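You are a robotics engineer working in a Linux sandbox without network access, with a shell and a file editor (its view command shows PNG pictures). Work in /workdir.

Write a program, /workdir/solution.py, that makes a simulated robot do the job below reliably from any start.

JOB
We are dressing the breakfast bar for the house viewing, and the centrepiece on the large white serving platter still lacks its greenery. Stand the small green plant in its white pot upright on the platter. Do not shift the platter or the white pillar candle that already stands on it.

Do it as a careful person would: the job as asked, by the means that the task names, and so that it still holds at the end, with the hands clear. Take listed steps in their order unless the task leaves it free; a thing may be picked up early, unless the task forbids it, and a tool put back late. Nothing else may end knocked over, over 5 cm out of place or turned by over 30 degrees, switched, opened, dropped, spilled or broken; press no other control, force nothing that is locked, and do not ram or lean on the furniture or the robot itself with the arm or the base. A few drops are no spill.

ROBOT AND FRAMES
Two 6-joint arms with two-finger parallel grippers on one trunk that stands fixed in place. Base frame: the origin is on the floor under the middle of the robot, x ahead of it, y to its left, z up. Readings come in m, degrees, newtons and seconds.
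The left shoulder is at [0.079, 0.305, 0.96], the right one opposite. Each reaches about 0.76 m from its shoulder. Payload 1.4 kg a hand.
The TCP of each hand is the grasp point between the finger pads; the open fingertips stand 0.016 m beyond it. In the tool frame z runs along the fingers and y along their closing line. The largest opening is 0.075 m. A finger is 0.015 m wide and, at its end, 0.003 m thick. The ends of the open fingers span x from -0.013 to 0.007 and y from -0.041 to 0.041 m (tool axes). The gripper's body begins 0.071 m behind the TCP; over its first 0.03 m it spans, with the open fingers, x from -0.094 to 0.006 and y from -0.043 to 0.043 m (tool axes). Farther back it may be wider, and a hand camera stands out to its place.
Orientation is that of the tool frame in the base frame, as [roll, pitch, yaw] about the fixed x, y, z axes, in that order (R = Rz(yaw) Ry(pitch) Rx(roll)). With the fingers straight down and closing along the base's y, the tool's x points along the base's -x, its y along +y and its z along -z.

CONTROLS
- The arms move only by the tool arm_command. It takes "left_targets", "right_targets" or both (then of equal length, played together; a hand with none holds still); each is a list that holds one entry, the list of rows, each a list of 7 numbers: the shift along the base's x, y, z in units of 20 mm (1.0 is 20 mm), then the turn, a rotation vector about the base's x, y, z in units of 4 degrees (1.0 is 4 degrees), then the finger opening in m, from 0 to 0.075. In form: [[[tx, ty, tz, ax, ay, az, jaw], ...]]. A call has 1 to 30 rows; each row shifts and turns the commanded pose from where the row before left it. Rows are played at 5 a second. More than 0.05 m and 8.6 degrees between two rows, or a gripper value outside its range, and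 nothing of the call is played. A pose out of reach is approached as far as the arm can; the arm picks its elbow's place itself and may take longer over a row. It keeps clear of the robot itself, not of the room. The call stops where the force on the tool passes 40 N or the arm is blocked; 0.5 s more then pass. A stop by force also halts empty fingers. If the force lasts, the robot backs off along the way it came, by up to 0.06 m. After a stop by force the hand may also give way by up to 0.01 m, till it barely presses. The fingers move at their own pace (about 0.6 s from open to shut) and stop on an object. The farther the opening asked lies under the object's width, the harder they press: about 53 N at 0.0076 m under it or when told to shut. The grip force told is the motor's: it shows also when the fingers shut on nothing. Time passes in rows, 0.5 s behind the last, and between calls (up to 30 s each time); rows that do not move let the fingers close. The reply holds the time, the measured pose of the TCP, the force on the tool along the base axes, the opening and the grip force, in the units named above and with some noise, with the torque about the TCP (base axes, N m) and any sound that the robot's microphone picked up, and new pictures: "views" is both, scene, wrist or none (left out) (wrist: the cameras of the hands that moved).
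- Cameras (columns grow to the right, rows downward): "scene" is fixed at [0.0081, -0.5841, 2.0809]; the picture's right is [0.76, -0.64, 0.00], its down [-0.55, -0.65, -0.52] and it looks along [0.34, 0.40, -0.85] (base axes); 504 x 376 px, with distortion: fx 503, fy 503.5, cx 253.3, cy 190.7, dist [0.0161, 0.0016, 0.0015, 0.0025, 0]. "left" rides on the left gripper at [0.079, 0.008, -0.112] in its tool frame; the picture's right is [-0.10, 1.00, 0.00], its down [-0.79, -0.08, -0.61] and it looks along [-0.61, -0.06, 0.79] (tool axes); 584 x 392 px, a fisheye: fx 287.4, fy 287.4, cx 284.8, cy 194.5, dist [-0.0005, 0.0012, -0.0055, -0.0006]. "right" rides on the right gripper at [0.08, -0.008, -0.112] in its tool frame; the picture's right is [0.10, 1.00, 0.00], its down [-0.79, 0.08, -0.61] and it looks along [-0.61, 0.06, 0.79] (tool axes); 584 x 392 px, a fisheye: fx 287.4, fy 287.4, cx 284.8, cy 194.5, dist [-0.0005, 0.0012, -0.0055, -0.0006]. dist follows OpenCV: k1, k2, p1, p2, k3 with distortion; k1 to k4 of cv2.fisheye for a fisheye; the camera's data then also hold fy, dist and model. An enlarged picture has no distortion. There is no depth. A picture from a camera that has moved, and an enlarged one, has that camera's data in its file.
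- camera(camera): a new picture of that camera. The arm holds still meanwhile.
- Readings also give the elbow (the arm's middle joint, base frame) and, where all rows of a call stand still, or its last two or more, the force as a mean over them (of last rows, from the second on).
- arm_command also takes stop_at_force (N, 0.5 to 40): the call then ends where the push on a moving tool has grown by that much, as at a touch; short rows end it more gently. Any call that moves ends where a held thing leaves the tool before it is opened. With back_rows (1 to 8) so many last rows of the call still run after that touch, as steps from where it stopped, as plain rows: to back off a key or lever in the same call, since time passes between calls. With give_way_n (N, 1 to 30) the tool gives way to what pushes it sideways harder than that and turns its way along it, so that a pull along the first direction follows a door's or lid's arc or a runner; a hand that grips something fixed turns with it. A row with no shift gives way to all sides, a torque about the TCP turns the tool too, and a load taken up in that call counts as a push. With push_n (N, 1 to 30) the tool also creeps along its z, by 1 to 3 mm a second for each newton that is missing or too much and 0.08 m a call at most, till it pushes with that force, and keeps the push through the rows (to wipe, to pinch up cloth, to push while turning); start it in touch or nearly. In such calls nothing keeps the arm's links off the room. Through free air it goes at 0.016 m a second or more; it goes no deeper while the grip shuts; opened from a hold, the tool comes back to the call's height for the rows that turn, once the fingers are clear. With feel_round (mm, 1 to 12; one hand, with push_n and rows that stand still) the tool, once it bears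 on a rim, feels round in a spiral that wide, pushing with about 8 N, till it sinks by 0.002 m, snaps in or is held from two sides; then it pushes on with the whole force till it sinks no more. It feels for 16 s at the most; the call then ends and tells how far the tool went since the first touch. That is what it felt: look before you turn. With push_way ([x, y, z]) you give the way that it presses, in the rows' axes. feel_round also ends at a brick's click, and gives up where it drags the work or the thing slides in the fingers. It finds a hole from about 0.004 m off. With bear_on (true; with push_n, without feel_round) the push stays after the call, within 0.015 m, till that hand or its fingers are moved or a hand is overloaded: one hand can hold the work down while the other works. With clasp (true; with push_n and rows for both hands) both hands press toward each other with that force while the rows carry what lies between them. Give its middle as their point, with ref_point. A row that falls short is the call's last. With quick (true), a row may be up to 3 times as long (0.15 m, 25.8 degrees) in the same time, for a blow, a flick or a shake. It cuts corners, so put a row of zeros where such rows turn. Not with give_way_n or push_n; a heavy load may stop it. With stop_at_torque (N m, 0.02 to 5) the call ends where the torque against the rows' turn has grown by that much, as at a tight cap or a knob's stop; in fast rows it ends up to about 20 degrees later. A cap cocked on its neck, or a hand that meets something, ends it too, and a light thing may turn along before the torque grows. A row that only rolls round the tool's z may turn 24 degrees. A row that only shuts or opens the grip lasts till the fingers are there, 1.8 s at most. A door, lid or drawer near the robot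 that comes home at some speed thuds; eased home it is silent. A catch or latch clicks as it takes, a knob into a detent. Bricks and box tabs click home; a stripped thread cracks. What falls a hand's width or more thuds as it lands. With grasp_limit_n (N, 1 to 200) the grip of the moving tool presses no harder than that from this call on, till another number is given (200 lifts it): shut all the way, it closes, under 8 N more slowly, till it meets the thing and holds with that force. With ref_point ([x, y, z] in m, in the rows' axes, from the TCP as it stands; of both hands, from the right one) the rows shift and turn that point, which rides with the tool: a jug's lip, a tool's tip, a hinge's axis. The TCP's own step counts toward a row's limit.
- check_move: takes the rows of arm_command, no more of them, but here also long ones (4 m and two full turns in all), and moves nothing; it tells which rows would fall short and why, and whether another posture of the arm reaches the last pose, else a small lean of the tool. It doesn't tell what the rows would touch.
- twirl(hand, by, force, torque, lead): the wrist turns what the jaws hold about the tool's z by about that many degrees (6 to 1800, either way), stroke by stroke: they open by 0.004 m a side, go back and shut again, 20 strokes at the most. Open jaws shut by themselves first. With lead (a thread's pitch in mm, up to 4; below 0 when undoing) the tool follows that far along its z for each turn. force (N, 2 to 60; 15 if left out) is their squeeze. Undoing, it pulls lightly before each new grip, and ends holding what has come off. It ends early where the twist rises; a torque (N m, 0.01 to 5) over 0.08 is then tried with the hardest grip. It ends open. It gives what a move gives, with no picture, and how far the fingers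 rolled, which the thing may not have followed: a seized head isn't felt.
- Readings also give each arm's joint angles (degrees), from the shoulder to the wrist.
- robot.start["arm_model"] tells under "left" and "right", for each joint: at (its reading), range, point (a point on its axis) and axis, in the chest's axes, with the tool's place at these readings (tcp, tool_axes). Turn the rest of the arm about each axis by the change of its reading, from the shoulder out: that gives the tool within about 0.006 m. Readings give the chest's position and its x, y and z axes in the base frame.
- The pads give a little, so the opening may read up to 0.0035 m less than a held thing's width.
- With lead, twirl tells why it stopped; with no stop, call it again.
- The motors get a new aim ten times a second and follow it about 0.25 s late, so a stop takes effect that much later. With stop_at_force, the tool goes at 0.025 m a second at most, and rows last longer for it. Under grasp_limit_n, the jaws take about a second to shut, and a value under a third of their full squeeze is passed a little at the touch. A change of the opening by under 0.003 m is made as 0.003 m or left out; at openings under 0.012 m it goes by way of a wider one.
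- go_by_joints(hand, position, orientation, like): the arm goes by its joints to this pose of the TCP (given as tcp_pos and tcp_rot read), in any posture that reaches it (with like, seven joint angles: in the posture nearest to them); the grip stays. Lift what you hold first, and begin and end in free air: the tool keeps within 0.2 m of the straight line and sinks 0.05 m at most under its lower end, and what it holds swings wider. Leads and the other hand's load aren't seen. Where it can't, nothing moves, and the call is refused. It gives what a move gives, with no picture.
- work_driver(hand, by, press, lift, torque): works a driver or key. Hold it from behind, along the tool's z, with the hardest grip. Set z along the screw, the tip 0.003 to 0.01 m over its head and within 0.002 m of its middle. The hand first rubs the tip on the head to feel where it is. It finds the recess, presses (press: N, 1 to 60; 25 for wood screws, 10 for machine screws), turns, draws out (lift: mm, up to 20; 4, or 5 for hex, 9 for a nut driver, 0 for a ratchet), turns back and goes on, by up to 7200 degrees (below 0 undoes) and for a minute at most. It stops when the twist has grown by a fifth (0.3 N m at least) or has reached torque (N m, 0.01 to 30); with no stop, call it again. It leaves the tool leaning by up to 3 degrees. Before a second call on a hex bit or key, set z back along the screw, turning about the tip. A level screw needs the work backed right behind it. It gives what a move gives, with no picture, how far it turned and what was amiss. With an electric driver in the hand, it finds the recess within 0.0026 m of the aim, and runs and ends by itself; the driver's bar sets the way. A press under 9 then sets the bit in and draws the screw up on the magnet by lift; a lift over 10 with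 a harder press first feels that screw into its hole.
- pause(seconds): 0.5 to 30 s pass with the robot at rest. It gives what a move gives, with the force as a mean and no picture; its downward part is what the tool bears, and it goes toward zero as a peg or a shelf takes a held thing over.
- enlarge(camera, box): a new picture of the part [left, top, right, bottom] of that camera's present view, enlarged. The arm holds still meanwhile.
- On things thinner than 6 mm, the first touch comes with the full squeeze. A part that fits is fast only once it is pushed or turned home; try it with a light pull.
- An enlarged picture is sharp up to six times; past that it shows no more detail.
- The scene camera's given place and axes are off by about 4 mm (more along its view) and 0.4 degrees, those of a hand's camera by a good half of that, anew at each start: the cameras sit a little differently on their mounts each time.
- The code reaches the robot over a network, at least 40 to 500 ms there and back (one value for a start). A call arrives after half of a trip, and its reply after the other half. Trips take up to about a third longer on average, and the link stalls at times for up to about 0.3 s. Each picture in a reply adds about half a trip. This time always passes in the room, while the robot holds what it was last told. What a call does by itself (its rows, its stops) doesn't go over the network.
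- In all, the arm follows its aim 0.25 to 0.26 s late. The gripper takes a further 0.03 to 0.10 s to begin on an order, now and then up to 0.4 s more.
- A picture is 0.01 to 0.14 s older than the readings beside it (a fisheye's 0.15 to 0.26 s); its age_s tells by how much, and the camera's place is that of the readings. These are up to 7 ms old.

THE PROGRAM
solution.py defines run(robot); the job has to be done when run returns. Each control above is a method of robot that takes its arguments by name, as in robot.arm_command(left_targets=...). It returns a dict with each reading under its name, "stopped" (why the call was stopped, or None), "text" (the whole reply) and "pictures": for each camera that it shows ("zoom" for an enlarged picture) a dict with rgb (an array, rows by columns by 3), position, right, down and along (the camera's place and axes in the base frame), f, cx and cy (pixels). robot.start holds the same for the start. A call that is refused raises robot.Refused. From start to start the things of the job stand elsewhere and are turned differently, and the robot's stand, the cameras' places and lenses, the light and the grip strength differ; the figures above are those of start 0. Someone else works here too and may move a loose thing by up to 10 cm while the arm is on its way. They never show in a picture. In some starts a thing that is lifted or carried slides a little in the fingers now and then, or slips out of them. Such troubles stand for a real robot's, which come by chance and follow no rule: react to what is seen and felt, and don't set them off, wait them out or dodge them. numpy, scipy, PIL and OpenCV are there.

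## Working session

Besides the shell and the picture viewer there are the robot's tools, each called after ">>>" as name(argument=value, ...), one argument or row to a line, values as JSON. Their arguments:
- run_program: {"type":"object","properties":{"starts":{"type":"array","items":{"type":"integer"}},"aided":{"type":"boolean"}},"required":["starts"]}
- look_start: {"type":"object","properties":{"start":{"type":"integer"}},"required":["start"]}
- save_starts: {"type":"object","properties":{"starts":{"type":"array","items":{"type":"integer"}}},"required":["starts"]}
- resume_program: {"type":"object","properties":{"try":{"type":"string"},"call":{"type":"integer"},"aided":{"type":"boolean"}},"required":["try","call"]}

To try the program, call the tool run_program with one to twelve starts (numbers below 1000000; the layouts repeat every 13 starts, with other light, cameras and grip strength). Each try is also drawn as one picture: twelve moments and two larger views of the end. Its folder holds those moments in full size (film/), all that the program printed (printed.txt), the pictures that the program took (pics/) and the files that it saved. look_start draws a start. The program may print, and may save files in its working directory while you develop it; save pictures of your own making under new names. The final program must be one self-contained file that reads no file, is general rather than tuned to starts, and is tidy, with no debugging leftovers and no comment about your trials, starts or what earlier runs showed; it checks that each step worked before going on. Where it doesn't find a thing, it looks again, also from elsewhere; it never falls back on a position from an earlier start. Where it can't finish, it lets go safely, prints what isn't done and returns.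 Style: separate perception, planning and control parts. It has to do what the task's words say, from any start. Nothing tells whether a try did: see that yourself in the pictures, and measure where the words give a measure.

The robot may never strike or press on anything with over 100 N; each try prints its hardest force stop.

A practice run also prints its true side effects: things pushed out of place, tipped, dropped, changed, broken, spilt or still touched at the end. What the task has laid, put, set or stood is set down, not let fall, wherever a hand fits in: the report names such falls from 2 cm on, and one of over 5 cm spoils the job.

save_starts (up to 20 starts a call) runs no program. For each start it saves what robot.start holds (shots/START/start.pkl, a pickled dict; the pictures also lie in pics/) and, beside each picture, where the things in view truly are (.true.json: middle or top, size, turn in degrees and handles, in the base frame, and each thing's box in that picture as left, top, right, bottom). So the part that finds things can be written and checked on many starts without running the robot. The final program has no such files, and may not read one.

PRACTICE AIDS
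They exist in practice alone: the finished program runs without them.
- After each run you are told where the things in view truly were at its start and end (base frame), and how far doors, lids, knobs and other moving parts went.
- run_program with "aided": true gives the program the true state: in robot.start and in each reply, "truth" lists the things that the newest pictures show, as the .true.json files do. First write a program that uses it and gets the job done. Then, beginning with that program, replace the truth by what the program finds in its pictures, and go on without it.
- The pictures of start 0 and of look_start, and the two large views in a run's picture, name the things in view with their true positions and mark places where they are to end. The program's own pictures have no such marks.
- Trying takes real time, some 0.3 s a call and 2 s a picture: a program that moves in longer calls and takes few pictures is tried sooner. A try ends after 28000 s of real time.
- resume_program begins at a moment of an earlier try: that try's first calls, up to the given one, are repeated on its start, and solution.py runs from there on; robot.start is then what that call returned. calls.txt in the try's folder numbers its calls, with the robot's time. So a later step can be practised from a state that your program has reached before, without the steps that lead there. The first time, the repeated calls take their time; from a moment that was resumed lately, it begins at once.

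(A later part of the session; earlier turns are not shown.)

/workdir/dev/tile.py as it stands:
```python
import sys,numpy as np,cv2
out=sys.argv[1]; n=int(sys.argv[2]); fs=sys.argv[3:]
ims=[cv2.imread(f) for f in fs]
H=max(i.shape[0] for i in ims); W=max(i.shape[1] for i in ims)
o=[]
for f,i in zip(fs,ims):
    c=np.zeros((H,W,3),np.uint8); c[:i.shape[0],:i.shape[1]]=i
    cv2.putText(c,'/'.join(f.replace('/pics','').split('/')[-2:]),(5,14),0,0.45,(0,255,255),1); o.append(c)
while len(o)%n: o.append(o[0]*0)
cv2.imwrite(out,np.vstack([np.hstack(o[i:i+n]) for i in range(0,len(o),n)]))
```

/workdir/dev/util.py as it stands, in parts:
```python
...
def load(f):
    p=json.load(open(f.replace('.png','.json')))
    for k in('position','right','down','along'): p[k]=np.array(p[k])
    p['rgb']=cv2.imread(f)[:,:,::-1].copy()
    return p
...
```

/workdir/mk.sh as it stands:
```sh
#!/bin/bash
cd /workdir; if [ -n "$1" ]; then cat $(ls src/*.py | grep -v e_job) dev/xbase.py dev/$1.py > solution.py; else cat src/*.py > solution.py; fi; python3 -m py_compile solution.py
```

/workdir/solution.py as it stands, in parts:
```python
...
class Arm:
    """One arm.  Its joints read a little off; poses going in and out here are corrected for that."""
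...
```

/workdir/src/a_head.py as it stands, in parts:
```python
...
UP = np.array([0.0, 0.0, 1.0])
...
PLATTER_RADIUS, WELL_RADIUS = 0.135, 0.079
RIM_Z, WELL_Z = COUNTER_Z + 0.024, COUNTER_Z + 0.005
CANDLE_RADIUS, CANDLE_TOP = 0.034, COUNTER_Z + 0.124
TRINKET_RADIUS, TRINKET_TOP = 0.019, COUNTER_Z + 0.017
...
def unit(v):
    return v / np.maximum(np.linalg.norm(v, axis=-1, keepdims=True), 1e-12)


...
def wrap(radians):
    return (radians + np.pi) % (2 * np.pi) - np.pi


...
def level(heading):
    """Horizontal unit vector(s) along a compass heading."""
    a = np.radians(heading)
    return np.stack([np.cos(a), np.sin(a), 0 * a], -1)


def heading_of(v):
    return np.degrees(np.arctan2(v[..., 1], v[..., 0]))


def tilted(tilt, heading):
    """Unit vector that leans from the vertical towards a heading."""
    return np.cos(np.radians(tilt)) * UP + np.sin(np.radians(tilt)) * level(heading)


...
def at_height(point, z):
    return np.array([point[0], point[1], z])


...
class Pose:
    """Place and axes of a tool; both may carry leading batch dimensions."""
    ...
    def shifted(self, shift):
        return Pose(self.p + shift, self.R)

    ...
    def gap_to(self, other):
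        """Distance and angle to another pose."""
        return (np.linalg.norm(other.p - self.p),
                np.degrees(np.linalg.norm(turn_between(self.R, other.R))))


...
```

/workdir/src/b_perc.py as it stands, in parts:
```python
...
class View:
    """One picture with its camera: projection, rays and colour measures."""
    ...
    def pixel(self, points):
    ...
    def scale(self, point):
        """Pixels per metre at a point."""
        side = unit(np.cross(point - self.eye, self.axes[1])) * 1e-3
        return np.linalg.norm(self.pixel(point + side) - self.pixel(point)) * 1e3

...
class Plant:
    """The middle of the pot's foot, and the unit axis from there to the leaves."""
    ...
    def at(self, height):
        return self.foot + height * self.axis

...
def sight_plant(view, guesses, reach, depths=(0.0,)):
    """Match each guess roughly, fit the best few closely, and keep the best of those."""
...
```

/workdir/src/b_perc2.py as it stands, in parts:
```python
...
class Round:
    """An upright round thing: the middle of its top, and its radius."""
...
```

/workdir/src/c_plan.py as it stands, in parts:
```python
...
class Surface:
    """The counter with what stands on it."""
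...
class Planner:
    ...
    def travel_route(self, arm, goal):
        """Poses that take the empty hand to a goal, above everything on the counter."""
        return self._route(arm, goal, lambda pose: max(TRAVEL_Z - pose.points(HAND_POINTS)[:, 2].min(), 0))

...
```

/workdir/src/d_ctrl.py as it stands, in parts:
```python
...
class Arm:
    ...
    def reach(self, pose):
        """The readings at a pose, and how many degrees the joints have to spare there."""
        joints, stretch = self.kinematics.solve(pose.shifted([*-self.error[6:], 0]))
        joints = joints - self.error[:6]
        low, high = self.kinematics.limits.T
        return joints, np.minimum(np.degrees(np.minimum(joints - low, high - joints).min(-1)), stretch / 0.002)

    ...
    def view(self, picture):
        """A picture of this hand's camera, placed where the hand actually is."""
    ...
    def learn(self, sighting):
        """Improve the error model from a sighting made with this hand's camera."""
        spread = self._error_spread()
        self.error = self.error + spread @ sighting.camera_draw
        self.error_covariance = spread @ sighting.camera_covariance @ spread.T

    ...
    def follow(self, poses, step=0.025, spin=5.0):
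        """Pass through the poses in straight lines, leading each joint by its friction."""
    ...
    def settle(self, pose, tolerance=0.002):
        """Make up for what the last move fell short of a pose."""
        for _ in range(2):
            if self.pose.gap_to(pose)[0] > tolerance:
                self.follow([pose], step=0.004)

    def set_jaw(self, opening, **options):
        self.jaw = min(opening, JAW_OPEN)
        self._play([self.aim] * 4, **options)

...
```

```bash
cd /workdir && for d in 002_start10 002_start3 003_start10 003_start3 004_start10 004_start3 005_start10 006_start1 006_start13; do echo "== $d"; tail -n 14 runs/$d/printed.txt | cut -c1-190; done; python3 -c "
import json;print([t for t in json.load(open('shots/0/pics/000_scene.true.json')) if 'pot plant' in t['name']])" 2>/dev/null || ls shots/0 shots/0/pics
```

```text
== 002_start10
<class 'list'> [{'name': 'small pot plant', 'centre': [0.433, 0.135, 0.955], 'size': [0.102, 0.092, 0.11], 'yaw': 95.0, 'tilt': 0, 'foot_top_z': [0.9, 1.01]}, {'name': 'serving platter', 'ce
Traceback (most recent call last):
  File "solution.py", line 14, in run
    z=r['pictures']['zoom']; print({k:(v if k!='rgb' else v.shape) for k,v in z.items()}, r['clock'])
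                                                                                          ~^^^^^^^^^
KeyError: 'clock'
== 002_start3
<class 'list'> [{'name': 'small pot plant', 'centre': [0.443, 0.053, 0.955], 'size': [0.102, 0.092, 0.11], 'yaw': -173.0, 'tilt': 0, 'foot_top_z': [0.9, 1.01]}, {'name': 'serving platter', '
Traceback (most recent call last):
  File "solution.py", line 14, in run
    z=r['pictures']['zoom']; print({k:(v if k!='rgb' else v.shape) for k,v in z.items()}, r['clock'])
                                                                                          ~^^^^^^^^^
KeyError: 'clock'
== 003_start10
<class 'list'> [{'name': 'small pot plant', 'centre': [0.433, 0.135, 0.955], 'size': [0.102, 0.092, 0.11], 'yaw': 95.0, 'tilt': 0, 'foot_top_z': [0.9, 1.01]}, {'name': 'serving platter', 'ce
{'position': array([ 0.5067, -0.7517,  1.5548]), 'right': array([0.9988, 0.0489, 0.    ]), 'down': array([ 0.0288, -0.5884, -0.8081]), 'along': array([-0.0395,  0.8071, -0.5891]), 'f': 2248.
{'position': array([ 0.5067, -0.7517,  1.5548]), 'right': array([0.9988, 0.0489, 0.    ]), 'down': array([ 0.0288, -0.5884, -0.8081]), 'along': array([-0.0395,  0.8071, -0.5891]), 'f': 1114.
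2.90 times; it has an f, cx and cy of its own
== 003_start3
<class 'list'> [{'name': 'small pot plant', 'centre': [0.443, 0.053, 0.955], 'size': [0.102, 0.092, 0.11], 'yaw': -173.0, 'tilt': 0, 'foot_top_z': [0.9, 1.01]}, {'name': 'serving platter', '
{'position': array([1.1853, 0.3167, 1.5035]), 'right': array([-0.5228,  0.8525,  0.    ]), 'down': array([ 0.3869,  0.2373, -0.8911]), 'along': array([-0.7596, -0.4658, -0.4539]), 'f': 2258.
{'position': array([1.1853, 0.3167, 1.5035]), 'right': array([-0.5228,  0.8525,  0.    ]), 'down': array([ 0.3869,  0.2373, -0.8911]), 'along': array([-0.7596, -0.4658, -0.4539]), 'f': 1117.
2.90 times; it has an f, cx and cy of its own
== 004_start10
in 0.01 t 17.0 cmd [0.4239 0.139  0.9432] err mm [-5.1  1.7 -3.1] rot [0.4 1.1 0. ] F [-3.7, 1.2, -0.7] gap 0.0751 0.1 q [23.9, -4.0, 0.0, 130.5, 2.7, 89.9, 0.1] STOP None
{'name': 'small pot plant', 'centre': [0.461, 0.228, 0.931], 'size': [0.102, 0.092, 0.11], 'yaw': 146.0, 'tilt': 72, 'foot_top_z': [0.849, 1.013]}
in 0.0 t 18.6 cmd [0.433  0.135  0.9431] err mm [-5.   2.  -2.9] rot [0.3 1.1 0. ] F [-3.8, 1.7, -1.0] gap 0.0751 0.0 q [23.8, -1.9, 0.0, 128.5, 2.6, 89.9, 0.1] STOP None
{'name': 'small pot plant', 'centre': [0.461, 0.228, 0.931], 'size': [0.102, 0.092, 0.11], 'yaw': 147.0, 'tilt': 72, 'foot_top_z': [0.849, 1.013]}
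close t 25.8 cmd [0.433  0.135  0.9431] err mm [-2.2  0.5 -1.2] rot [ 0.1  0.7 -0.1] F [-2.1, 1.2, -0.2] gap 0.0 0.1 q [23.8, -1.5, 0.0, 128.0, 2.2, 89.7, 0.1] STOP None
{'name': 'small pot plant', 'centre': [0.461, 0.228, 0.931], 'size': [0.102, 0.092, 0.11], 'yaw': 147.0, 'tilt': 72, 'foot_top_z': [0.849, 1.013]}
lift t 28.8 cmd [0.433  0.135  0.9831] err mm [-1.8  0.6 -6.9] rot [ 0.3  1.3 -0. ] F [-0.1, 0.4, -2.1] gap 0.0 0.0 q [23.7, -3.6, 0.0, 121.4, 11.5, 89.7, 0.1] STOP None
{'name': 'small pot plant', 'centre': [0.461, 0.228, 0.931], 'size': [0.102, 0.092, 0.11], 'yaw': 147.0, 'tilt': 72, 'foot_top_z': [0.849, 1.013]}
down t 31.8 cmd [0.433  0.135  0.9431] err mm [-1.2 -0.3  5. ] rot [-0.1  0.5 -0.2] F [0.5, -0.6, 1.7] gap 0.0 0.1 q [23.8, -2.0, 0.0, 127.2, 3.2, 89.7, 0.1] STOP None
{'name': 'small pot plant', 'centre': [0.461, 0.228, 0.931], 'size': [0.102, 0.092, 0.11], 'yaw': 147.0, 'tilt': 72, 'foot_top_z': [0.849, 1.013]}
open t 34.2 cmd [0.433  0.135  0.9431] err mm [-1.4 -0.4  3.7] rot [-0.3  0.3 -0.2] F [-0.3, -0.1, 1.9] gap 0.0751 0.2 q [23.8, -2.0, 0.0, 127.6, 2.5, 89.6, 0.1] STOP None
{'name': 'small pot plant', 'centre': [0.461, 0.228, 0.931], 'size': [0.102, 0.092, 0.11], 'yaw': 147.0, 'tilt': 72, 'foot_top_z': [0.849, 1.013]}
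back t 37.4 cmd [0.3415 0.1755 0.9431] err mm [ 1.6 -1.2  1.7] rot [-0.4  0.1 -0.2] F [3.6, -1.4, 0.5] gap 0.0751 0.0 q [23.7, -25.9, 0.0, 145.8, 8.0, 89.5, 0.1] STOP None
{'name': 'small pot plant', 'centre': [0.461, 0.228, 0.931], 'size': [0.102, 0.092, 0.11], 'yaw': 147.0, 'tilt': 72, 'foot_top_z': [0.849, 1.013]}
== 004_start3
right_joint angles: [42.8, 20.8, 0.0, 94.8, 13.7, 90.0, 0.0]
right_elbow: [0.1429, -0.2228, 1.2071]
right joints allow a turn about the tool's z of: [120.0, -120.0]
chest position: [-0.0001, 0.0002, 0.96]
chest axes: [[1.0, 0.0, 0.0], [0.0, 1.0, 0.0], [0.0, 0.0, 1.0]]
stops so far: 1, the hardest at 40 N
stopped in row 7 (right hand): the held thing left the tool; the commanded pose is now the measured one
{'name': 'small pot plant', 'centre': [0.413, 0.129, 0.931], 'size': [0.102, 0.092, 0.11], 'yaw': 148.0, 'tilt': 72, 'foot_top_z': [0.849, 1.013]}
down t 29.9 cmd [0.4402 0.0524 0.9283] err mm [ 0.5 -0.6  7.6] rot [ 0.5 -0.5 -0.1] F [-0.4, 0.4, 1.0] gap 0.0 39.6 q [42.7, 22.4, 0.0, 100.7, 5.6, 90.0, 0.1] STOP None
{'name': 'small pot plant', 'centre': [0.413, 0.129, 0.931], 'size': [0.102, 0.092, 0.11], 'yaw': 148.0, 'tilt': 72, 'foot_top_z': [0.849, 1.013]}
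open t 32.3 cmd [0.4402 0.0524 0.9283] err mm [ 1.  -0.7  5.7] rot [ 0.2 -0.5 -0.3] F [-0.4, -0.7, 0.3] gap 0.0745 0.1 q [42.7, 22.6, 0.0, 100.7, 5.6, 90.1, 0.1] STOP None
{'name': 'small pot plant', 'centre': [0.405, 0.148, 0.931], 'size': [0.102, 0.092, 0.11], 'yaw': 140.0, 'tilt': 72, 'foot_top_z': [0.849, 1.013]}
back t 35.7 cmd [ 0.3667 -0.0154  0.9283] err mm [ 0.8 -1.  -1.8] rot [-0.4  0.3 -0.1] F [3.4, 2.3, 0.5] gap 0.0745 0.0 q [42.7, 3.2, 0.0, 126.1, 0.5, 90.0, 0.0] STOP None
{'name': 'small pot plant', 'centre': [0.405, 0.148, 0.931], 'size': [0.102, 0.092, 0.11], 'yaw': 140.0, 'tilt': 72, 'foot_top_z': [0.849, 1.013]}
== 005_start10
right_mean force: [-0.01, 0.08, 0.23]
right_ft_torque: [0.04, 0.07, 0.01]
right_finger_gap: 0.0751
right_grasp_force: 0.1
right_joint angles: [-15.5, 7.4, 0.0, 119.1, 53.5, 89.7, -15.9]
right_elbow: [0.112, -0.314, 1.2219]
chest position: [-0.0, 0.0001, 0.9599]
chest axes: [[1.0, 0.0, 0.0], [0.0, 1.0, 0.0], [0.0, 0.0, 1.0]]
down t 36.8 cmd [0.433 0.135 0.925] err mm [ 3.4 -0.6  7. ] rot [-0.1 -0.5  0.2] F [0.4, 0.7, 2.1] gap 0.0517 9.9 q [29.1, 4.7, 0.0, 154.6, -59.5, 104.1, 2.4] STOP None
   REL  fwd 7.9 lat 3.7 tcpz 32.0 [0.445, 0.136, 0.963] yaw 90.0 tilt 7
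open t 38.9 cmd [0.433 0.135 0.925] err mm [ 4.1 -0.7  9.6] rot [-0.4 -1.1  0.6] F [-0.4, 1.2, 0.3] gap 0.0748 0.0 q [29.4, 4.7, 0.0, 154.5, -60.2, 104.8, 2.4] STOP None
   REL  fwd 6.2 lat 7.5 tcpz 34.6 [0.445, 0.14, 0.957] yaw 89.0 tilt 6
back t 41.7 cmd [0.3654 0.1531 0.925 ] err mm [ 3.9 -1.6  8.8] rot [-0.7 -1.8 -0.3] F [3.3, -1.9, -2.6] gap 0.0748 0.1 q [34.2, -10.2, 0.0, 169.5, -60.8, 108.6, 3.0] STOP None
   REL  fwd 67.3 lat 10.6 tcpz 33.8 [0.437, 0.144, 0.955] yaw 96.0 tilt 0
== 006_start1
pre t 8.6 cmd [0.5953 0.1972 0.96  ] err mm [-1.2 -0.7 13.4] rot [-0.3 -1.5  0.3] F [-2.0, 1.2, 1.8] gap 0.075 0.0 q [11.0, 21.0, 0.0, 101.2, -3.8, 90.3, 0.2] STOP None
   REL  fwd 76.1 lat 0.5 tcpz 73.4 [0.669, 0.183, 0.955] yaw -171.0 tilt 0
pre t 9.7 cmd [0.5953 0.1972 0.95  ] err mm [-1.5 -1.3 -4.6] rot [ 0.   0.3 -0.1] F [-1.5, -0.2, 0.3] gap 0.075 0.1 q [11.0, 23.6, 0.0, 102.8, -6.1, 90.0, 0.1] STOP None
   REL  fwd 76.3 lat 1.7 tcpz 45.4 [0.669, 0.183, 0.955] yaw -171.0 tilt 0
touch t 12.4 cmd [0.5953 0.1972 0.9   ] err mm [ 0.8 -0.8 27.6] rot [-0.   0.3  0. ] F [4.3, -1.5, -0.2] gap 0.075 0.0 q [10.9, 25.7, 0.0, 104.3, -9.7, 89.9, 0.1] STOP stopped in row 10 (lef
   REL  fwd 74.1 lat 0.6 tcpz 27.6 [0.669, 0.183, 0.955] yaw -171.0 tilt 0
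up t 14.2 cmd [0.5961 0.1964 0.9776] err mm [ -1.3   0.4 -11.8] rot [ 0.2  1.1 -0. ] F [-0.6, 0.2, -2.4] gap 0.075 0.0 q [10.9, 22.5, 0.0, 98.8, -0.2, 90.0, 0.1] STOP None
pre t 15.4 cmd [0.5953 0.1972 0.985 ] err mm [ 1.3 -0.5  4.6] rot [ 0.   0.1 -0.1] F [7.2, -1.2, -0.4] gap 0.075 0.0 q [10.9, 18.4, 0.0, 108.1, -16.4, 89.9, 0.0] STOP None
   REL  fwd 73.7 lat 0.4 tcpz 89.6 [0.669, 0.183, 0.955] yaw -171.0 tilt 0
pre t 16.5 cmd [0.5953 0.1972 0.975 ] err mm [ 0.2 -0.2  9.3] rot [-0.2 -1.  -0.1] F [0.5, -0.6, 1.1] gap 0.075 0.2 q [10.9, 18.5, 0.0, 110.2, -19.7, 90.0, 0.0] STOP None
   REL  fwd 74.8 lat 0.3 tcpz 84.3 [0.669, 0.183, 0.955] yaw -171.0 tilt 0
touch t 19.8 cmd [0.5953 0.1972 0.925 ] err mm [-0.1 -0.7 33.2] rot [-0.  -0.9  0.2] F [-2.5, 0.6, -0.8] gap 0.075 0.0 q [11.1, 21.1, 0.0, 113.2, -25.2, 90.4, 0.0] STOP stopped in row 13 (le
   REL  fwd 75.0 lat 0.5 tcpz 58.2 [0.669, 0.183, 0.955] yaw -171.0 tilt 0
up t 21.4 cmd [0.5952 0.1965 1.0082] err mm [ -0.5   1.4 -10.4] rot [0.3 1.2 0.3] F [-0.2, 0.3, -2.3] gap 0.075 0.0 q [10.9, 17.5, 0.0, 106.3, -12.5, 90.3, 0.0] STOP None
== 006_start13
pre t 11.3 cmd [0.5711 0.1012 0.96  ] err mm [-0.8 -1.1 13.7] rot [-0.4 -1.1  0.1] F [0.5, -0.6, 2.4] gap 0.075 0.1 q [21.5, 21.9, 0.0, 99.6, -2.7, 90.4, 0.2] STOP None
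   REL  fwd 75.4 lat 1.1 tcpz 73.7 [0.641, 0.074, 0.955] yaw 164.0 tilt 0
pre t 12.7 cmd [0.5711 0.1012 0.95  ] err mm [-0.8 -0.7 -3.1] rot [ 0.1  0.4 -0.1] F [-0.9, 0.4, 2.1] gap 0.075 0.0 q [21.3, 24.3, 0.0, 101.4, -5.3, 89.9, 0.1] STOP None
   REL  fwd 75.5 lat 1.1 tcpz 46.9 [0.641, 0.074, 0.955] yaw 164.0 tilt 0
touch t 16.1 cmd [0.5711 0.1012 0.9   ] err mm [ 0.3 -1.4 30.5] rot [-0.1  0.1 -0.2] F [1.4, -1.2, 1.0] gap 0.075 0.0 q [21.4, 26.0, 0.0, 103.2, -9.1, 89.9, 0.0] STOP stopped in row 9 (left 
   REL  fwd 74.2 lat 1.5 tcpz 30.5 [0.641, 0.074, 0.955] yaw 164.0 tilt 0
up t 19.1 cmd [0.5714 0.0998 0.9805] err mm [ -1.8   1.3 -10.2] rot [0.4 1.1 0.1] F [-0.4, -0.1, -2.4] gap 0.075 0.0 q [21.3, 22.8, 0.0, 97.4, 1.1, 90.1, 0.1] STOP None
pre t 20.5 cmd [0.5711 0.1012 0.985 ] err mm [ 1.2 -0.8  2.9] rot [0.2 0.3 0.1] F [5.5, -2.3, -0.3] gap 0.075 0.1 q [21.4, 19.2, 0.0, 107.0, -15.8, 90.3, 0.0] STOP None
   REL  fwd 73.6 lat 0.1 tcpz 87.9 [0.641, 0.074, 0.955] yaw 164.0 tilt 0
pre t 22.0 cmd [0.5711 0.1012 0.975 ] err mm [-0.  -0.4  7.2] rot [-0.3 -1.   0.1] F [2.5, -1.6, 0.3] gap 0.075 0.1 q [21.4, 19.3, 0.0, 109.5, -19.8, 90.3, 0.0] STOP None
   REL  fwd 74.9 lat 0.2 tcpz 82.2 [0.641, 0.074, 0.955] yaw 164.0 tilt 0
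touch t 25.8 cmd [0.5711 0.1012 0.925 ] err mm [-0.8 -0.1 37. ] rot [-0.5 -0.9  0.2] F [-2.5, 1.0, -0.6] gap 0.075 0.1 q [21.3, 21.1, 0.0, 112.1, -24.2, 90.1, 0.1] STOP stopped in row 11 (le
   REL  fwd 75.7 lat 0.1 tcpz 62.0 [0.641, 0.074, 0.955] yaw 164.0 tilt 0
up t 28.8 cmd [0.5703 0.1011 1.012 ] err mm [ 0.  -0.3 -7.4] rot [ 0.1  0.8 -0.2] F [-0.2, 0.2, -1.6] gap 0.075 0.1 q [21.2, 17.6, 0.0, 104.8, -11.5, 89.6, 0.1] STOP None
shots/0:
pics
start.pkl

shots/0/pics:
000_left.json
000_left.png
000_left.true.json
000_right.json
000_right.png
000_right.true.json
000_scene.json
000_scene.png
000_scene.true.json
```

```bash
cd /workdir && cat dev/carve2.py | cut -c1-200; python3 -c "
import pickle;d=pickle.load(open('dev/carve.pkl','rb'));print(type(d),[getattr(x,'shape',x) for x in d] if isinstance(d,(list,tuple)) else d.shape)"; ls runs/007_start7/pics | head -30; ls runs/009_start7/pics | head
```

```text
from util import load
from potfit import *
import pickle
data=pickle.load(open('dev/carve.pkl','rb'))
g=np.arange(-.066,.0661,.002); gz=np.arange(.066,.125,.002)
V=np.stack(np.meshgrid(g,g,gz,indexing='ij'),-1)
miss=np.zeros(V.shape[:3]); ims=[]
for f,x,yaw in data:
    p=load(f); a=ax(x); e1=np.array([np.cos(np.radians(yaw)),np.sin(np.radians(yaw)),0]); e1=unit(e1-a*(e1@a)); e2=np.cross(a,e1)
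    W=x[:3]+V@np.array([e1,e2,a]); uv=project(p,W)
    r=cv2.GaussianBlur(p['rgb'],(0,0),1).astype(float)
    m=((r[...,1]+4)/(r[...,0]+4)>1.13)&((r[...,1]+4)/(r[...,2]+4)>1.13)
    m=cv2.morphologyEx(m.astype(np.uint8),cv2.MORPH_CLOSE,np.ones((7,7)))
    n,lab,st,_=cv2.connectedComponentsWithStats(m); c=project(p,x[:3]+.092*a).astype(int)
    w=lab[c[1]-15:c[1]+15,c[0]-15:c[0]+15]; w=w[w>0]
    if len(w)==0: continue
    m=(lab==np.bincount(w).argmax()).astype(np.uint8)
    h=cv2.convexHull(np.argwhere(m)[:,::-1].astype(np.int32)); m=np.zeros_like(m); cv2.fillPoly(m,[h],1); m=cv2.dilate(m,np.ones((3,3)))
    o=p['rgb'][:,:,::-1].copy(); cv2.polylines(o,[h],True,(0,0,255)); ims.append(cv2.resize(o[c[1]-100:c[1]+100,max(0,c[0]-170):c[0]+170],(255,150)))
    u=np.clip(uv.round().astype(int),0,583); miss+=m[u[...,1],u[...,0]]==0
K=miss<=2
P=V[K]; print(P.min(0),P.max(0))
for z in range(0,len(gz),3):
    Q=V[:,:,z][K[:,:,z]]
    if len(Q): print('%.3f'%gz[z],[int(round((Q[:,:2]@[np.cos(a),np.sin(a)]).max()*1000)) for a in np.radians(range(0,360,30))])
while len(ims)%6: ims.append(ims[0]*0)
cv2.imwrite('dev/t.png',np.vstack([np.hstack(ims[i:i+6]) for i in range(0,len(ims),6)]))
<class 'list'> [('runs/007_start5/pics/005_zoom.png', array([ 0.47931765,  0.10608911,  0.90158822, -0.05467845,  0.01107029]), 0), ('runs/007_start5/pics/007_zoom.png', array([ 0.47934173,  0.10747272,  0.90067979, -0.05217488,  0.00295346]), 0), ('runs/007_start5/pics/009_zoom.png', array([ 0.47906975,  0.10920714,  0.89915124, -0.03991788, -0.00424083]), 0), ('runs/007_start5/pics/012_zoom.png', array([ 0.4775358 ,  0.11200889,  0.89779723, -0.03329363, -0.01836654]), 0), ('runs/007_start5/pics/014_zoom.png', array([ 0.48010077,  0.11163848,  0.89927167, -0.04897959, -0.00816299]), 0), ('runs/007_start5/pics/016_zoom.png',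 array([ 0.48030624,  0.10744422,  0.90184587, -0.05509607,  0.01086457]), 0), ('runs/007_start5/pics/019_zoom.png', array([ 0.4791656 ,  0.10643683,  0.90179769, -0.0448819 ,  0.01363691]), 0), ('runs/007_start5/pics/023_zoom.png', array([ 0.47645424,  0.10574113,  0.90223476, -0.04430192,  0.04209807]), 0), ('runs/007_start7/pics/005_zoom.png', array([ 5.51971284e-01,  1.51878232e-01,  8.84828619e-01, -2.72690455e-04,
        1.99649883e-03]), 84), ('runs/007_start7/pics/007_zoom.png', array([ 0.55329902,  0.1540696 ,  0.88623845, -0.01281572, -0.01342755]), 84), ('runs/007_start7/pics/009_zoom.png', array([ 0.55365145,  0.15791765,  0.88953909, -0.01276741, -0.03353061]), 84), ('runs/007_start7/pics/012_zoom.png', array([ 0.55377812,  0.15984889,  0.89401188, -0.01734598, -0.05083936]), 84), ('runs/007_start7/pics/014_zoom.png', array([ 0.55492819,  0.16052599,  0.88985994, -0.01491044, -0.0361472 ]), 84), ('runs/007_start7/pics/016_zoom.png', array([ 5.52586860e-01,  1.51959145e-01,  8.84951719e-01, -8.00009773e-04,
        2.26053394e-03]), 84), ('runs/007_start7/pics/019_zoom.png', array([ 0.55028015,  0.14899605,  0.88619086, -0.00195603,  0.02871346]), 84), ('runs/007_start7/pics/021_zoom.png', array([0.5477028 , 0.14702558, 0.88867717, 0.01068108, 0.04376834]), 84), ('runs/007_start7/pics/023_zoom.png', array([0.54599535, 0.14490897, 0.89191248, 0.02466584, 0.04418189]), 84), ('runs/007_start17/pics/005_zoom.png', array([0.49768252, 0.29932163, 0.88194745, 0.01347501, 0.01614556]), -138), ('runs/007_start17/pics/007_zoom.png', array([ 0.49801489,  0.30344593,  0.88077111,  0.01197081, -0.00243493]), -138), ('runs/007_start17/pics/010_zoom.png', array([ 0.49723534,  0.30743087,  0.88009946,  0.02230152, -0.00520388]), -138), ('runs/007_start17/pics/012_zoom.png',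 array([ 0.49475373,  0.31110737,  0.88183716,  0.03595216, -0.01668785]), -138), ('runs/007_start17/pics/015_zoom.png', array([ 0.49702541,  0.30999306,  0.88000561,  0.02313626, -0.0082814 ]), -138), ('runs/007_start17/pics/017_zoom.png', array([0.497277  , 0.30079852, 0.88259942, 0.00630382, 0.01813767]), -138), ('runs/007_start17/pics/020_zoom.png', array([ 0.49685111,  0.29730428,  0.88689271, -0.00323155,  0.04593189]), -138), ('runs/007_start17/pics/022_zoom.png', array([ 0.49661976,  0.2955744 ,  0.89264967, -0.01093052,  0.06459832]), -138), ('runs/007_start17/pics/024_zoom.png', array([ 0.49666681,  0.29626361,  0.8988982 , -0.00496976,  0.07915247]), -138), ('runs/006_start13/pics/005_zoom.png', array([ 0.65885969,  0.05491948,  0.90591108, -0.04322575,  0.00626826]), 164), ('runs/006_start13/pics/007_zoom.png', array([ 0.65500828,  0.06034479,  0.9141153 , -0.08411192,  0.02641703]), 164), ('runs/006_start13/pics/011_zoom.png', array([ 0.65561539,  0.06575378,  0.91467609, -0.12356461,  0.02952631]), 164), ('runs/006_start13/pics/013_zoom.png', array([ 0.65436955,  0.06517058,  0.91412474, -0.04788406, -0.00621756]), 164), ('runs/006_start13/pics/020_zoom.png', array([ 0.65676427,  0.0667275 ,  0.91681535, -0.11788782,  0.0168915 ]), 164), ('runs/006_start13/pics/022_zoom.png', array([ 0.65498514,  0.06670564,  0.9157526 , -0.04871391, -0.01884373]), 164), ('runs/006_start1/pics/007_zoom.png', array([ 0.68201832,  0.18008015,  0.90244865, -0.03080047,  0.02605259]), -171), ('runs/006_start1/pics/010_zoom.png', array([ 0.6845533 ,  0.18284237,  0.90305137, -0.06751433,  0.0324079 ]), -171), ('runs/006_start1/pics/013_zoom.png', array([ 0.68469693,  0.18285766,  0.90389515, -0.08128101,  0.04984125]), -171), ('runs/006_start1/pics/018_zoom.png', array([ 0.68353913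,  0.18159167,  0.90410198, -0.08423653,  0.04684669]), -171), ('runs/006_start1/pics/021_zoom.png', array([ 0.6841476 ,  0.18051407,  0.90464549, -0.09516956,  0.04862432]), -171)]
000_left.json
000_left.png
000_right.json
000_right.png
000_scene.json
000_scene.png
003_left.json
003_left.png
005_zoom.json
005_zoom.png
006_left.json
006_left.png
007_zoom.json
007_zoom.png
008_left.json
008_left.png
009_zoom.json
009_zoom.png
010_left.json
010_left.png
012_zoom.json
012_zoom.png
013_left.json
013_left.png
014_zoom.json
014_zoom.png
015_left.json
015_left.png
016_zoom.json
016_zoom.png
000_left.json
000_left.png
000_right.json
000_right.png
000_scene.json
000_scene.png
002_left.json
002_left.png
002_scene.json
002_scene.png
```

```bash
cd /workdir && python3 dev/carve2.py 2>&1 | tail -14; python3 dev/tile.py dev/t2.png 3 runs/006_start13/pics/020_zoom.png runs/006_start1/pics/018_zoom.png runs/007_start5/pics/005_zoom.png runs/007_start7/pics/005_zoom.png runs/007_start17/pics/005_zoom.png runs/006_start13/pics/022_zoom.png
```

```text
[-0.042 -0.044  0.068] [0.056 0.046 0.108]
0.072 [48, 44, 36, 32, 20, 16, 18, 21, 22, 30, 41, 45]
0.078 [56, 52, 51, 44, 37, 32, 32, 34, 34, 42, 49, 53]
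0.084 [54, 54, 52, 46, 42, 41, 40, 39, 36, 42, 53, 54]
0.090 [48, 49, 47, 44, 44, 44, 42, 42, 37, 40, 48, 48]
0.096 [42, 44, 43, 40, 41, 40, 38, 38, 33, 36, 46, 47]
0.102 [34, 37, 37, 34, 33, 31, 26, 26, 24, 26, 34, 35]
0.108 [14, 17, 19, 16, 10, 1, -8, -11, -7, 0, 7, 12]
```

View /workdir/dev/t2.png

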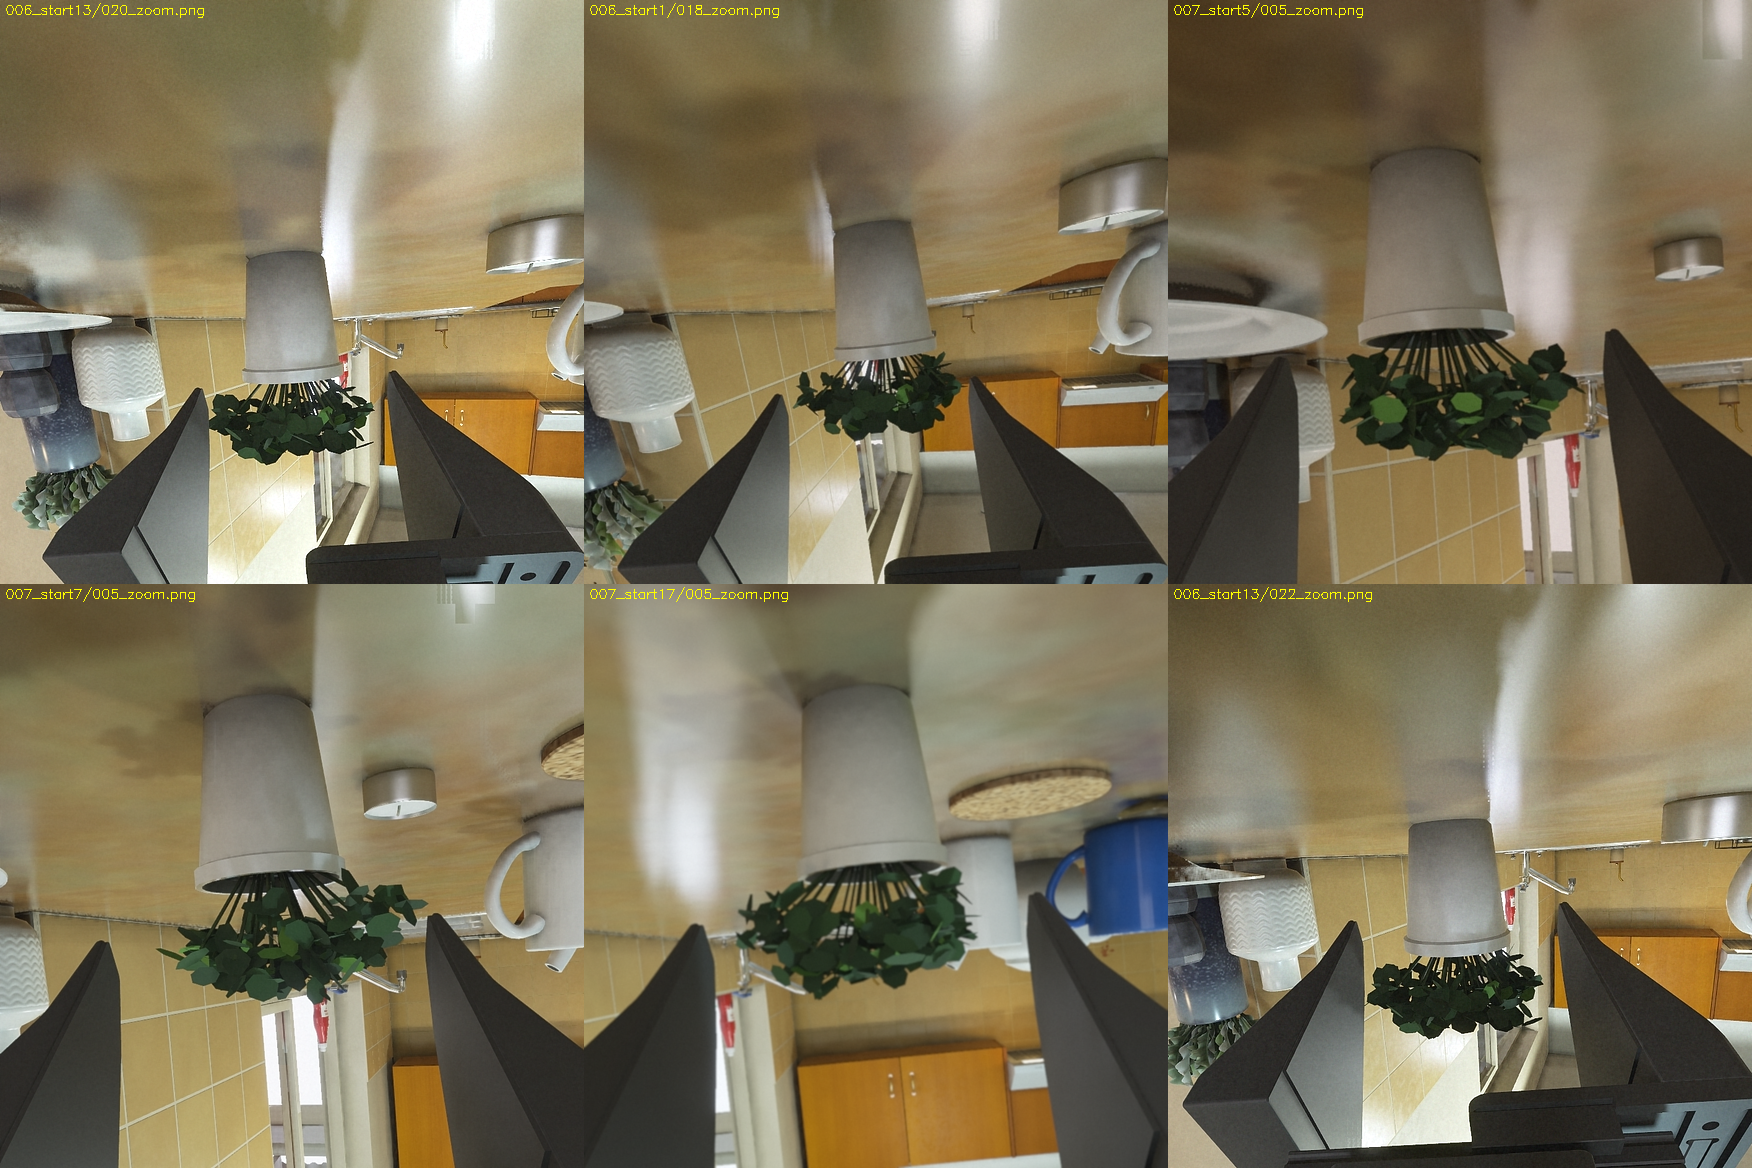

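```bash
cd /workdir && cp dev/xbase.py dev/xbase_old.py && cat > dev/xbase.py <<'E'

import pickle
np.set_printoptions(precision=1,suppress=True,linewidth=170)
def thing(r,name):
    for t in r.get('truth',[]):
        if name in t['name'] and 'goal' not in t['name']: return t
def axis_of(t): return np.array([*t['centre'][:2],.9])-.008*level(np.array(t['yaw']))
def surf(s):
    p=thing(s,'platter')['centre']; c=thing(s,'candle')['centre']
    return Surface(Round(at_height(p,RIM_Z),PLATTER_RADIUS),Round(at_height(c,CANDLE_TOP),CANDLE_RADIUS),(Round(np.array([p[0]+.09,p[1]+.36,TRINKET_TOP]),.019),))
def wlook(a,plant,size=.06,reach=.022):
    r=a.robot.camera(camera=a.hand); v=a.view(r['pictures'][a.hand]); c=plant.at(.03); u=v.pixel(c); h=size*v.scale(c)
    t=thing(r,'small pot')
    if t and t['tilt']>10: print('TIPPED',t['centre']); return None
    z=a.robot.enlarge(camera=a.hand,box=[int(max(0,u[0]-h)),int(max(0,u[1]-h)),int(min(584,u[0]+h)),int(min(392,u[1]+h))])
    s=sight_plant(a.view(z['pictures']['zoom']),[plant],reach,depths=(-.012,0,.012)); a.learn(s)
    print('  look %.2f %.2f'%(s.score,s.matched),(s.thing.foot-plant.foot)*1000,'off',np.degrees(a.error[:6]),a.error[6:]*1000)
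    return s.thing
def szoom(robot,P,size=.11):
    v=View(robot.start['pictures']['scene']); u=v.pixel(P); h=size*v.scale(P)
    return robot.enlarge(camera='scene',box=[int(max(0,u[0]-h*1.34)),int(max(0,u[1]-h)),int(min(504,u[0]+h*1.34)),int(min(376,u[1]+h))])
def rel(a,tag,goal=None):
    t=thing(a.robot.camera(camera=a.hand),'small pot'); P=a.pose; f=unit(P.R[:,2]*[1,1,0])
    s='%-6s'%tag+' h %.0f gap %.1f'%((P.p[2]-.9)*1000,a.gap*1000)
    if goal is not None: s+=' miss %s %.1f'%((P.p-goal.p)*1000,P.gap_to(goal)[1])
    if t:
        c=np.array(t['centre'])-.008*level(np.array(t['yaw']))
        s+=' | mid fwd %.0f lat %.0f z %.0f yaw %d tilt %d'%((c-P.p)@f*1000,(c-P.p)@np.cross(UP,f)*1000,(c[2]-.955)*1000,t['yaw'],t['tilt'])
    print(s)
class P0(Planner):
    def __init__(s,arms,surface): s.arms,s.surface=arms,surface
E
cat > dev/exp13.py <<'E'
def rollR(pitch,head,side):
    z=tilted(90+pitch,np.array(float(head))); x=side*level(np.array(head+90.)); return np.stack([x,np.cross(z,x),z],-1)
def run(robot):
    s=robot.start; t=thing(s,'small pot'); G=axis_of(t); a=Arm(robot,'left'); P=P0([a],surf(s))
    a.follow([a.home])
    pl=Plant(G,UP); first=True
    for pitch in (20,5,30):
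        h=heading_of(pl.foot-a.kinematics.root); f=level(h); R=rollR(pitch,h,1)
        def hold(foot):   # lower tip ends beside the lip
            tip=foot-.031*f+.066*UP; up=R[:,1]*np.sign(R[2,1])
            return Pose(tip-.016*R[:,2]+.019*up,R)
        H=hold(pl.foot); print('pitch',pitch,'from',wrap(np.radians(h+180-t['yaw']))*57.3,'slack',a.reach(H)[1])
        look=H.shifted(-.09*f+.02*UP)
        if first: a.follow(P.travel_route(a,look))
        a.follow([look]); first=False
        pl=wlook(a,pl)
        if not pl: return
        look=hold(pl.foot).shifted(-.06*f); a.follow([look]); pl=wlook(a,pl)
        if not pl: return
        H=hold(pl.foot); a.follow([H],step=.008); a.settle(H); rel(a,'in',H); szoom(robot,pl.at(.06))
        a.set_jaw(0,grasp_limit_n=15); a.set_jaw(0); rel(a,'shut',H); szoom(robot,pl.at(.06))
        if a.gap>.01:
            U=H.shifted(.012*UP); a.follow([U],step=.004); rel(a,'lift',U); szoom(robot,pl.at(.06))
            U=U.shifted(-.03*f); a.follow([U],step=.008); rel(a,'drag',U)
            H=H.shifted(-.03*f); a.follow([H],step=.004); a.settle(H); rel(a,'down',H)
            pl=Plant(pl.foot-.03*f,UP)
        a.set_jaw(a.gap+.01); a.set_jaw(.075); rel(a,'open',H)
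        a.follow([H.shifted(-.06*f)],step=.01); rel(a,'back')
E
./mk.sh exp13
```

```text
(no output)
```

>>> run_program(
  starts=[0,1,7,5],
  aided=true,
)

```text
start 0: the program ran to its end; ended at 13 s after 5 calls; force stops 0; side effects: pot plant tipped; picture: runs/017_start0/film.png
truly, at the start (base frame, m): small pot plant middle [0.641, 0.074, 0.955], turned 164.0 degrees; serving platter middle [0.57, -0.17, 0.912], turned -90.0 degrees; pillar candle middle [0.57, -0.218, 0.964], turned -90.0 degrees; coaster middle [0.66, 0.31, 0.903], turned -90.0 degrees; tealight middle [0.66, 0.19, 0.908], turned -90.0 degrees; teaspoon middle [0.715, 0.46, 0.907], turned -82.0 degrees; bar cupboard right door middle [0.388, 0.194, 0.492], turned to 0.0 degrees (shut 0.0, open 92.0)
truly, at the end (base frame, m): small pot plant middle [0.548, 0.059, 0.933], turned 119.0 degrees; serving platter middle [0.57, -0.17, 0.912], turned -90.0 degrees; pillar candle middle [0.57, -0.218, 0.964], turned -90.0 degrees; tealight middle [0.66, 0.19, 0.908], turned -90.0 degrees; coaster middle [0.66, 0.31, 0.903], turned -90.0 degrees; mug middle [0.82, 0.28, 0.947], turned -120.0 degrees; teaspoon middle [0.715, 0.46, 0.907], turned -82.0 degrees; mug middle [0.83, 0.42, 0.947], turned -70.0 degrees
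truly, parts that move: bar cupboard right door turns from 0 (shut) to 92 (open) degrees: 0 at the start, 0 to 0 on the way, 0 at the end
pitch 20 from -5.192432294724276 slack 29.96627117968516
TIPPED [0.548, 0.059, 0.933]

start 1: the program crashed; ended at 27 s after 19 calls; force stops 0; side effects: pot plant is still touched; picture: runs/017_start1/film.png
truly, at the start (base frame, m): small pot plant middle [0.669, 0.183, 0.955], turned -171.0 degrees; serving platter middle [0.57, -0.07, 0.912], turned -90.0 degrees; pillar candle middle [0.57, -0.118, 0.964], turned -90.0 degrees; coaster middle [0.66, 0.41, 0.903], turned -90.0 degrees; tealight middle [0.66, 0.29, 0.908], turned -90.0 degrees; bar cupboard right door middle [0.388, 0.294, 0.492], turned to 0.0 degrees (shut 0.0, open 92.0)
truly, at the end (base frame, m): small pot plant middle [0.667, 0.181, 0.959], turned -170.0 degrees; serving platter middle [0.57, -0.07, 0.912], turned -90.0 degrees; pillar candle middle [0.57, -0.118, 0.964], turned -90.0 degrees; tealight middle [0.66, 0.29, 0.908], turned -90.0 degrees; coaster middle [0.66, 0.41, 0.903], turned -90.0 degrees; mug middle [0.82, 0.38, 0.947], turned -120.0 degrees; teaspoon middle [0.715, 0.56, 0.907], turned -82.0 degrees; mug middle [0.83, 0.52, 0.947], turned -70.0 degrees; squat vase middle [0.868, -0.19, 0.988], turned -90.0 degrees
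truly, parts that move: bar cupboard right door turns from 0 (shut) to 92 (open) degrees: 0 at the start, 0 to 0 on the way, 0 at the end
pitch 20 from -19.610287020362524 slack 30.002610951556015
  look 0.74 1.00 [-4.5  3.8  0. ] off [ 0.   0.1  0.1  0.9  0.3 -1.2] [ 0.4 -0.3]
  look 0.81 1.00 [ 0.7  1.2 -0. ] off [ 0.1  0.1  0.1  0.9  0.3 -1.3] [ 0.3 -0.4]
in     h 89 gap 75.0 miss [-0.1  0.3 -0.7] 0.5 | mid fwd 44 lat -5 z 0 yaw -171 tilt 0
shut   h 89 gap 41.6 miss [ 0.8  0.6 -0.2] 0.6 | mid fwd 43 lat -5 z 0 yaw -171 tilt 0
Traceback (most recent call last):
  File "solution.py", line 1038, in run
    U=H.shifted(.012*UP); a.follow([U],step=.004); rel(a,'lift',U); szoom(robot,pl.at(.06))
                          ~~~~~~~~^^^^^^^^^^^^^^^
  File "solution.py", line 960, in follow
    self._play(aims + aims[-1:])
    ~~~~~~~~~~^^^^^^^^^^^^^^^^^^
  File "solution.py", line 940, in _play
    raise Interrupted(reply["stopped"])
<run_path>.Interrupted: stopped in row 4 (left hand): the held thing left the tool; the commanded pose is now the measured one

start 7: the program crashed; ended at 29 s after 22 calls; force stops 0; side effects: pot plant tipped; picture: runs/017_start7/film.png
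truly, at the start (base frame, m): small pot plant middle [0.547, 0.161, 0.955], turned 84.0 degrees; serving platter middle [0.57, -0.17, 0.912], turned -90.0 degrees; pillar candle middle [0.57, -0.218, 0.964], turned -90.0 degrees; tealight middle [0.66, 0.19, 0.908], turned -90.0 degrees; coaster middle [0.66, 0.31, 0.903], turned -90.0 degrees; bar cupboard right door middle [0.388, 0.194, 0.492], turned to 0.0 degrees (shut 0.0, open 92.0)
truly, at the end (base frame, m): small pot plant middle [0.55, 0.211, 0.931], turned 109.0 degrees; serving platter middle [0.57, -0.17, 0.912], turned -90.0 degrees; pillar candle middle [0.57, -0.218, 0.964], turned -90.0 degrees; tealight middle [0.66, 0.19, 0.908], turned -90.0 degrees; coaster middle [0.66, 0.31, 0.903], turned -90.0 degrees; teaspoon middle [0.715, 0.46, 0.907], turned -82.0 degrees; mug middle [0.82, 0.28, 0.947], turned -120.0 degrees; mug middle [0.83, 0.42, 0.947], turned -70.0 degrees
truly, parts that move: bar cupboard right door turns from 0 (shut) to 92 (open) degrees: 0 at the start, 0 to 0 on the way, 0 at the end
pitch 20 from 79.17616911294967 slack 30.76033466021915
  look 0.80 1.00 [ 7.5  1.8 -0. ] off [ 0.  -0.3 -0.4 -1.8  0.1 -0.4] [-0.7 -0.2]
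  look 0.80 1.00 [ 1.2 -0.8 -0. ] off [ 0.  -0.4 -0.5 -1.7  0.1 -0.4] [-0.8 -0.1]
in     h 92 gap 75.0 miss [0.8 0.3 2.6] 0.7 | mid fwd 31 lat -4 z 0 yaw 84 tilt 0
shut   h 95 gap 41.7 miss [1.9 0.2 5.2] 1.4 | mid fwd 30 lat -4 z 0 yaw 84 tilt 0
lift   h 97 gap 41.7 miss [-1.4  1.4 -3.8] 0.7 | mid fwd 28 lat -6 z 1 yaw 84 tilt 3
Traceback (most recent call last):
  File "solution.py", line 1039, in run
    U=U.shifted(-.03*f); a.follow([U],step=.008); rel(a,'drag',U)
                         ~~~~~~~~^^^^^^^^^^^^^^^
  File "solution.py", line 960, in follow
    self._play(aims + aims[-1:])
    ~~~~~~~~~~^^^^^^^^^^^^^^^^^^
  File "solution.py", line 940, in _play
    raise Interrupted(reply["stopped"])
<run_path>.Interrupted: stopped in row 5 (left hand): the held thing left the tool; the commanded pose is now the measured one

start 5: the program ran to its end; ended at 62 s after 53 calls; force stops 0; side effects: pot plant tipped; picture: runs/017_start5/film.png
truly, at the start (base frame, m): small pot plant middle [0.479, 0.115, 0.955], turned 0.0 degrees; serving platter middle [0.57, -0.17, 0.912], turned -90.0 degrees; pillar candle middle [0.57, -0.218, 0.964], turned -90.0 degrees; coaster middle [0.66, 0.31, 0.903], turned -90.0 degrees; tealight middle [0.66, 0.19, 0.908], turned -90.0 degrees; teaspoon middle [0.715, 0.46, 0.907], turned -82.0 degrees; bar cupboard right door middle [0.388, 0.194, 0.492], turned to 0.0 degrees (shut 0.0, open 92.0)
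truly, at the end (base frame, m): small pot plant middle [0.473, 0.058, 0.936], turned 49.0 degrees; serving platter middle [0.57, -0.17, 0.912], turned -90.0 degrees; pillar candle middle [0.57, -0.218, 0.964], turned -90.0 degrees; tealight middle [0.66, 0.19, 0.908], turned -90.0 degrees; coaster middle [0.66, 0.31, 0.903], turned -90.0 degrees
truly, parts that move: bar cupboard right door turns from 0 (shut) to 92 (open) degrees: 0 at the start, 0 to 0 on the way, 0 at the end
pitch 20 from 155.79474151473795 slack 27.446320714656338
  look 0.79 1.00 [-4.  -4.7  0. ] off [-0.1  0.1  0.1  0.6 -0.1  0.8] [0.4 0.4]
  look 0.76 1.00 [ 2.2  1.3 -0. ] off [-0.   0.   0.1  0.6 -0.2  0.8] [0.2 0.3]
in     h 87 gap 75.0 miss [ 0.9  0.1 -2.4] 0.3 | mid fwd 39 lat 4 z 0 yaw 0 tilt 0
shut   h 95 gap 23.9 miss [ 4.2 -2.5  6. ] 1.4 | mid fwd 35 lat 4 z 0 yaw 1 tilt 2
lift   h 100 gap 23.1 miss [-1.3  1.2 -1.5] 0.4 | mid fwd 32 lat 5 z 1 yaw 2 tilt 7
drag   h 100 gap 22.9 miss [-0.7 -0.1 -1. ] 0.5 | mid fwd 32 lat 5 z 1 yaw 2 tilt 8
down   h 98 gap 22.9 miss [ 1.8 -1.4  8.4] 2.0 | mid fwd 34 lat 6 z 1 yaw 2 tilt 6
open   h 106 gap 74.8 miss [ 2.  -1.4 16.2] 3.6 | mid fwd 28 lat 1 z 0 yaw 2 tilt 0
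back   h 88 gap 75.0 | mid fwd 91 lat 0 z 0 yaw 2 tilt 0
pitch 5 from 155.25979721612995 slack 10.238517190321302
  look 0.74 1.00 [-10.1   2.5   0. ] off [-0.  -0.   0.2  0.8  0.4  1.1] [ 1.2 -0.4]
  look 0.72 1.00 [ 1.5  0.  -0. ] off [-0.  -0.1  0.1  0.7  0.5  1.2] [ 1.  -0.5]
in     h 88 gap 75.0 miss [-0.2 -0.   1.9] 0.7 | mid fwd 46 lat 2 z 0 yaw 2 tilt 0
shut   h 88 gap 0.0 miss [-0.2  0.4  1.4] 0.6 | mid fwd 108 lat -53 z -19 yaw 49 tilt 79
open   h 88 gap 75.0 miss [-0.2  0.4  1.3] 0.7 | mid fwd 109 lat -53 z -19 yaw 49 tilt 79
back   h 110 gap 75.0 | mid fwd 156 lat -52 z -19 yaw 49 tilt 79
pitch 30 from 155.08656617861155 slack 30.282894856556954
TIPPED [0.473, 0.058, 0.936]
```

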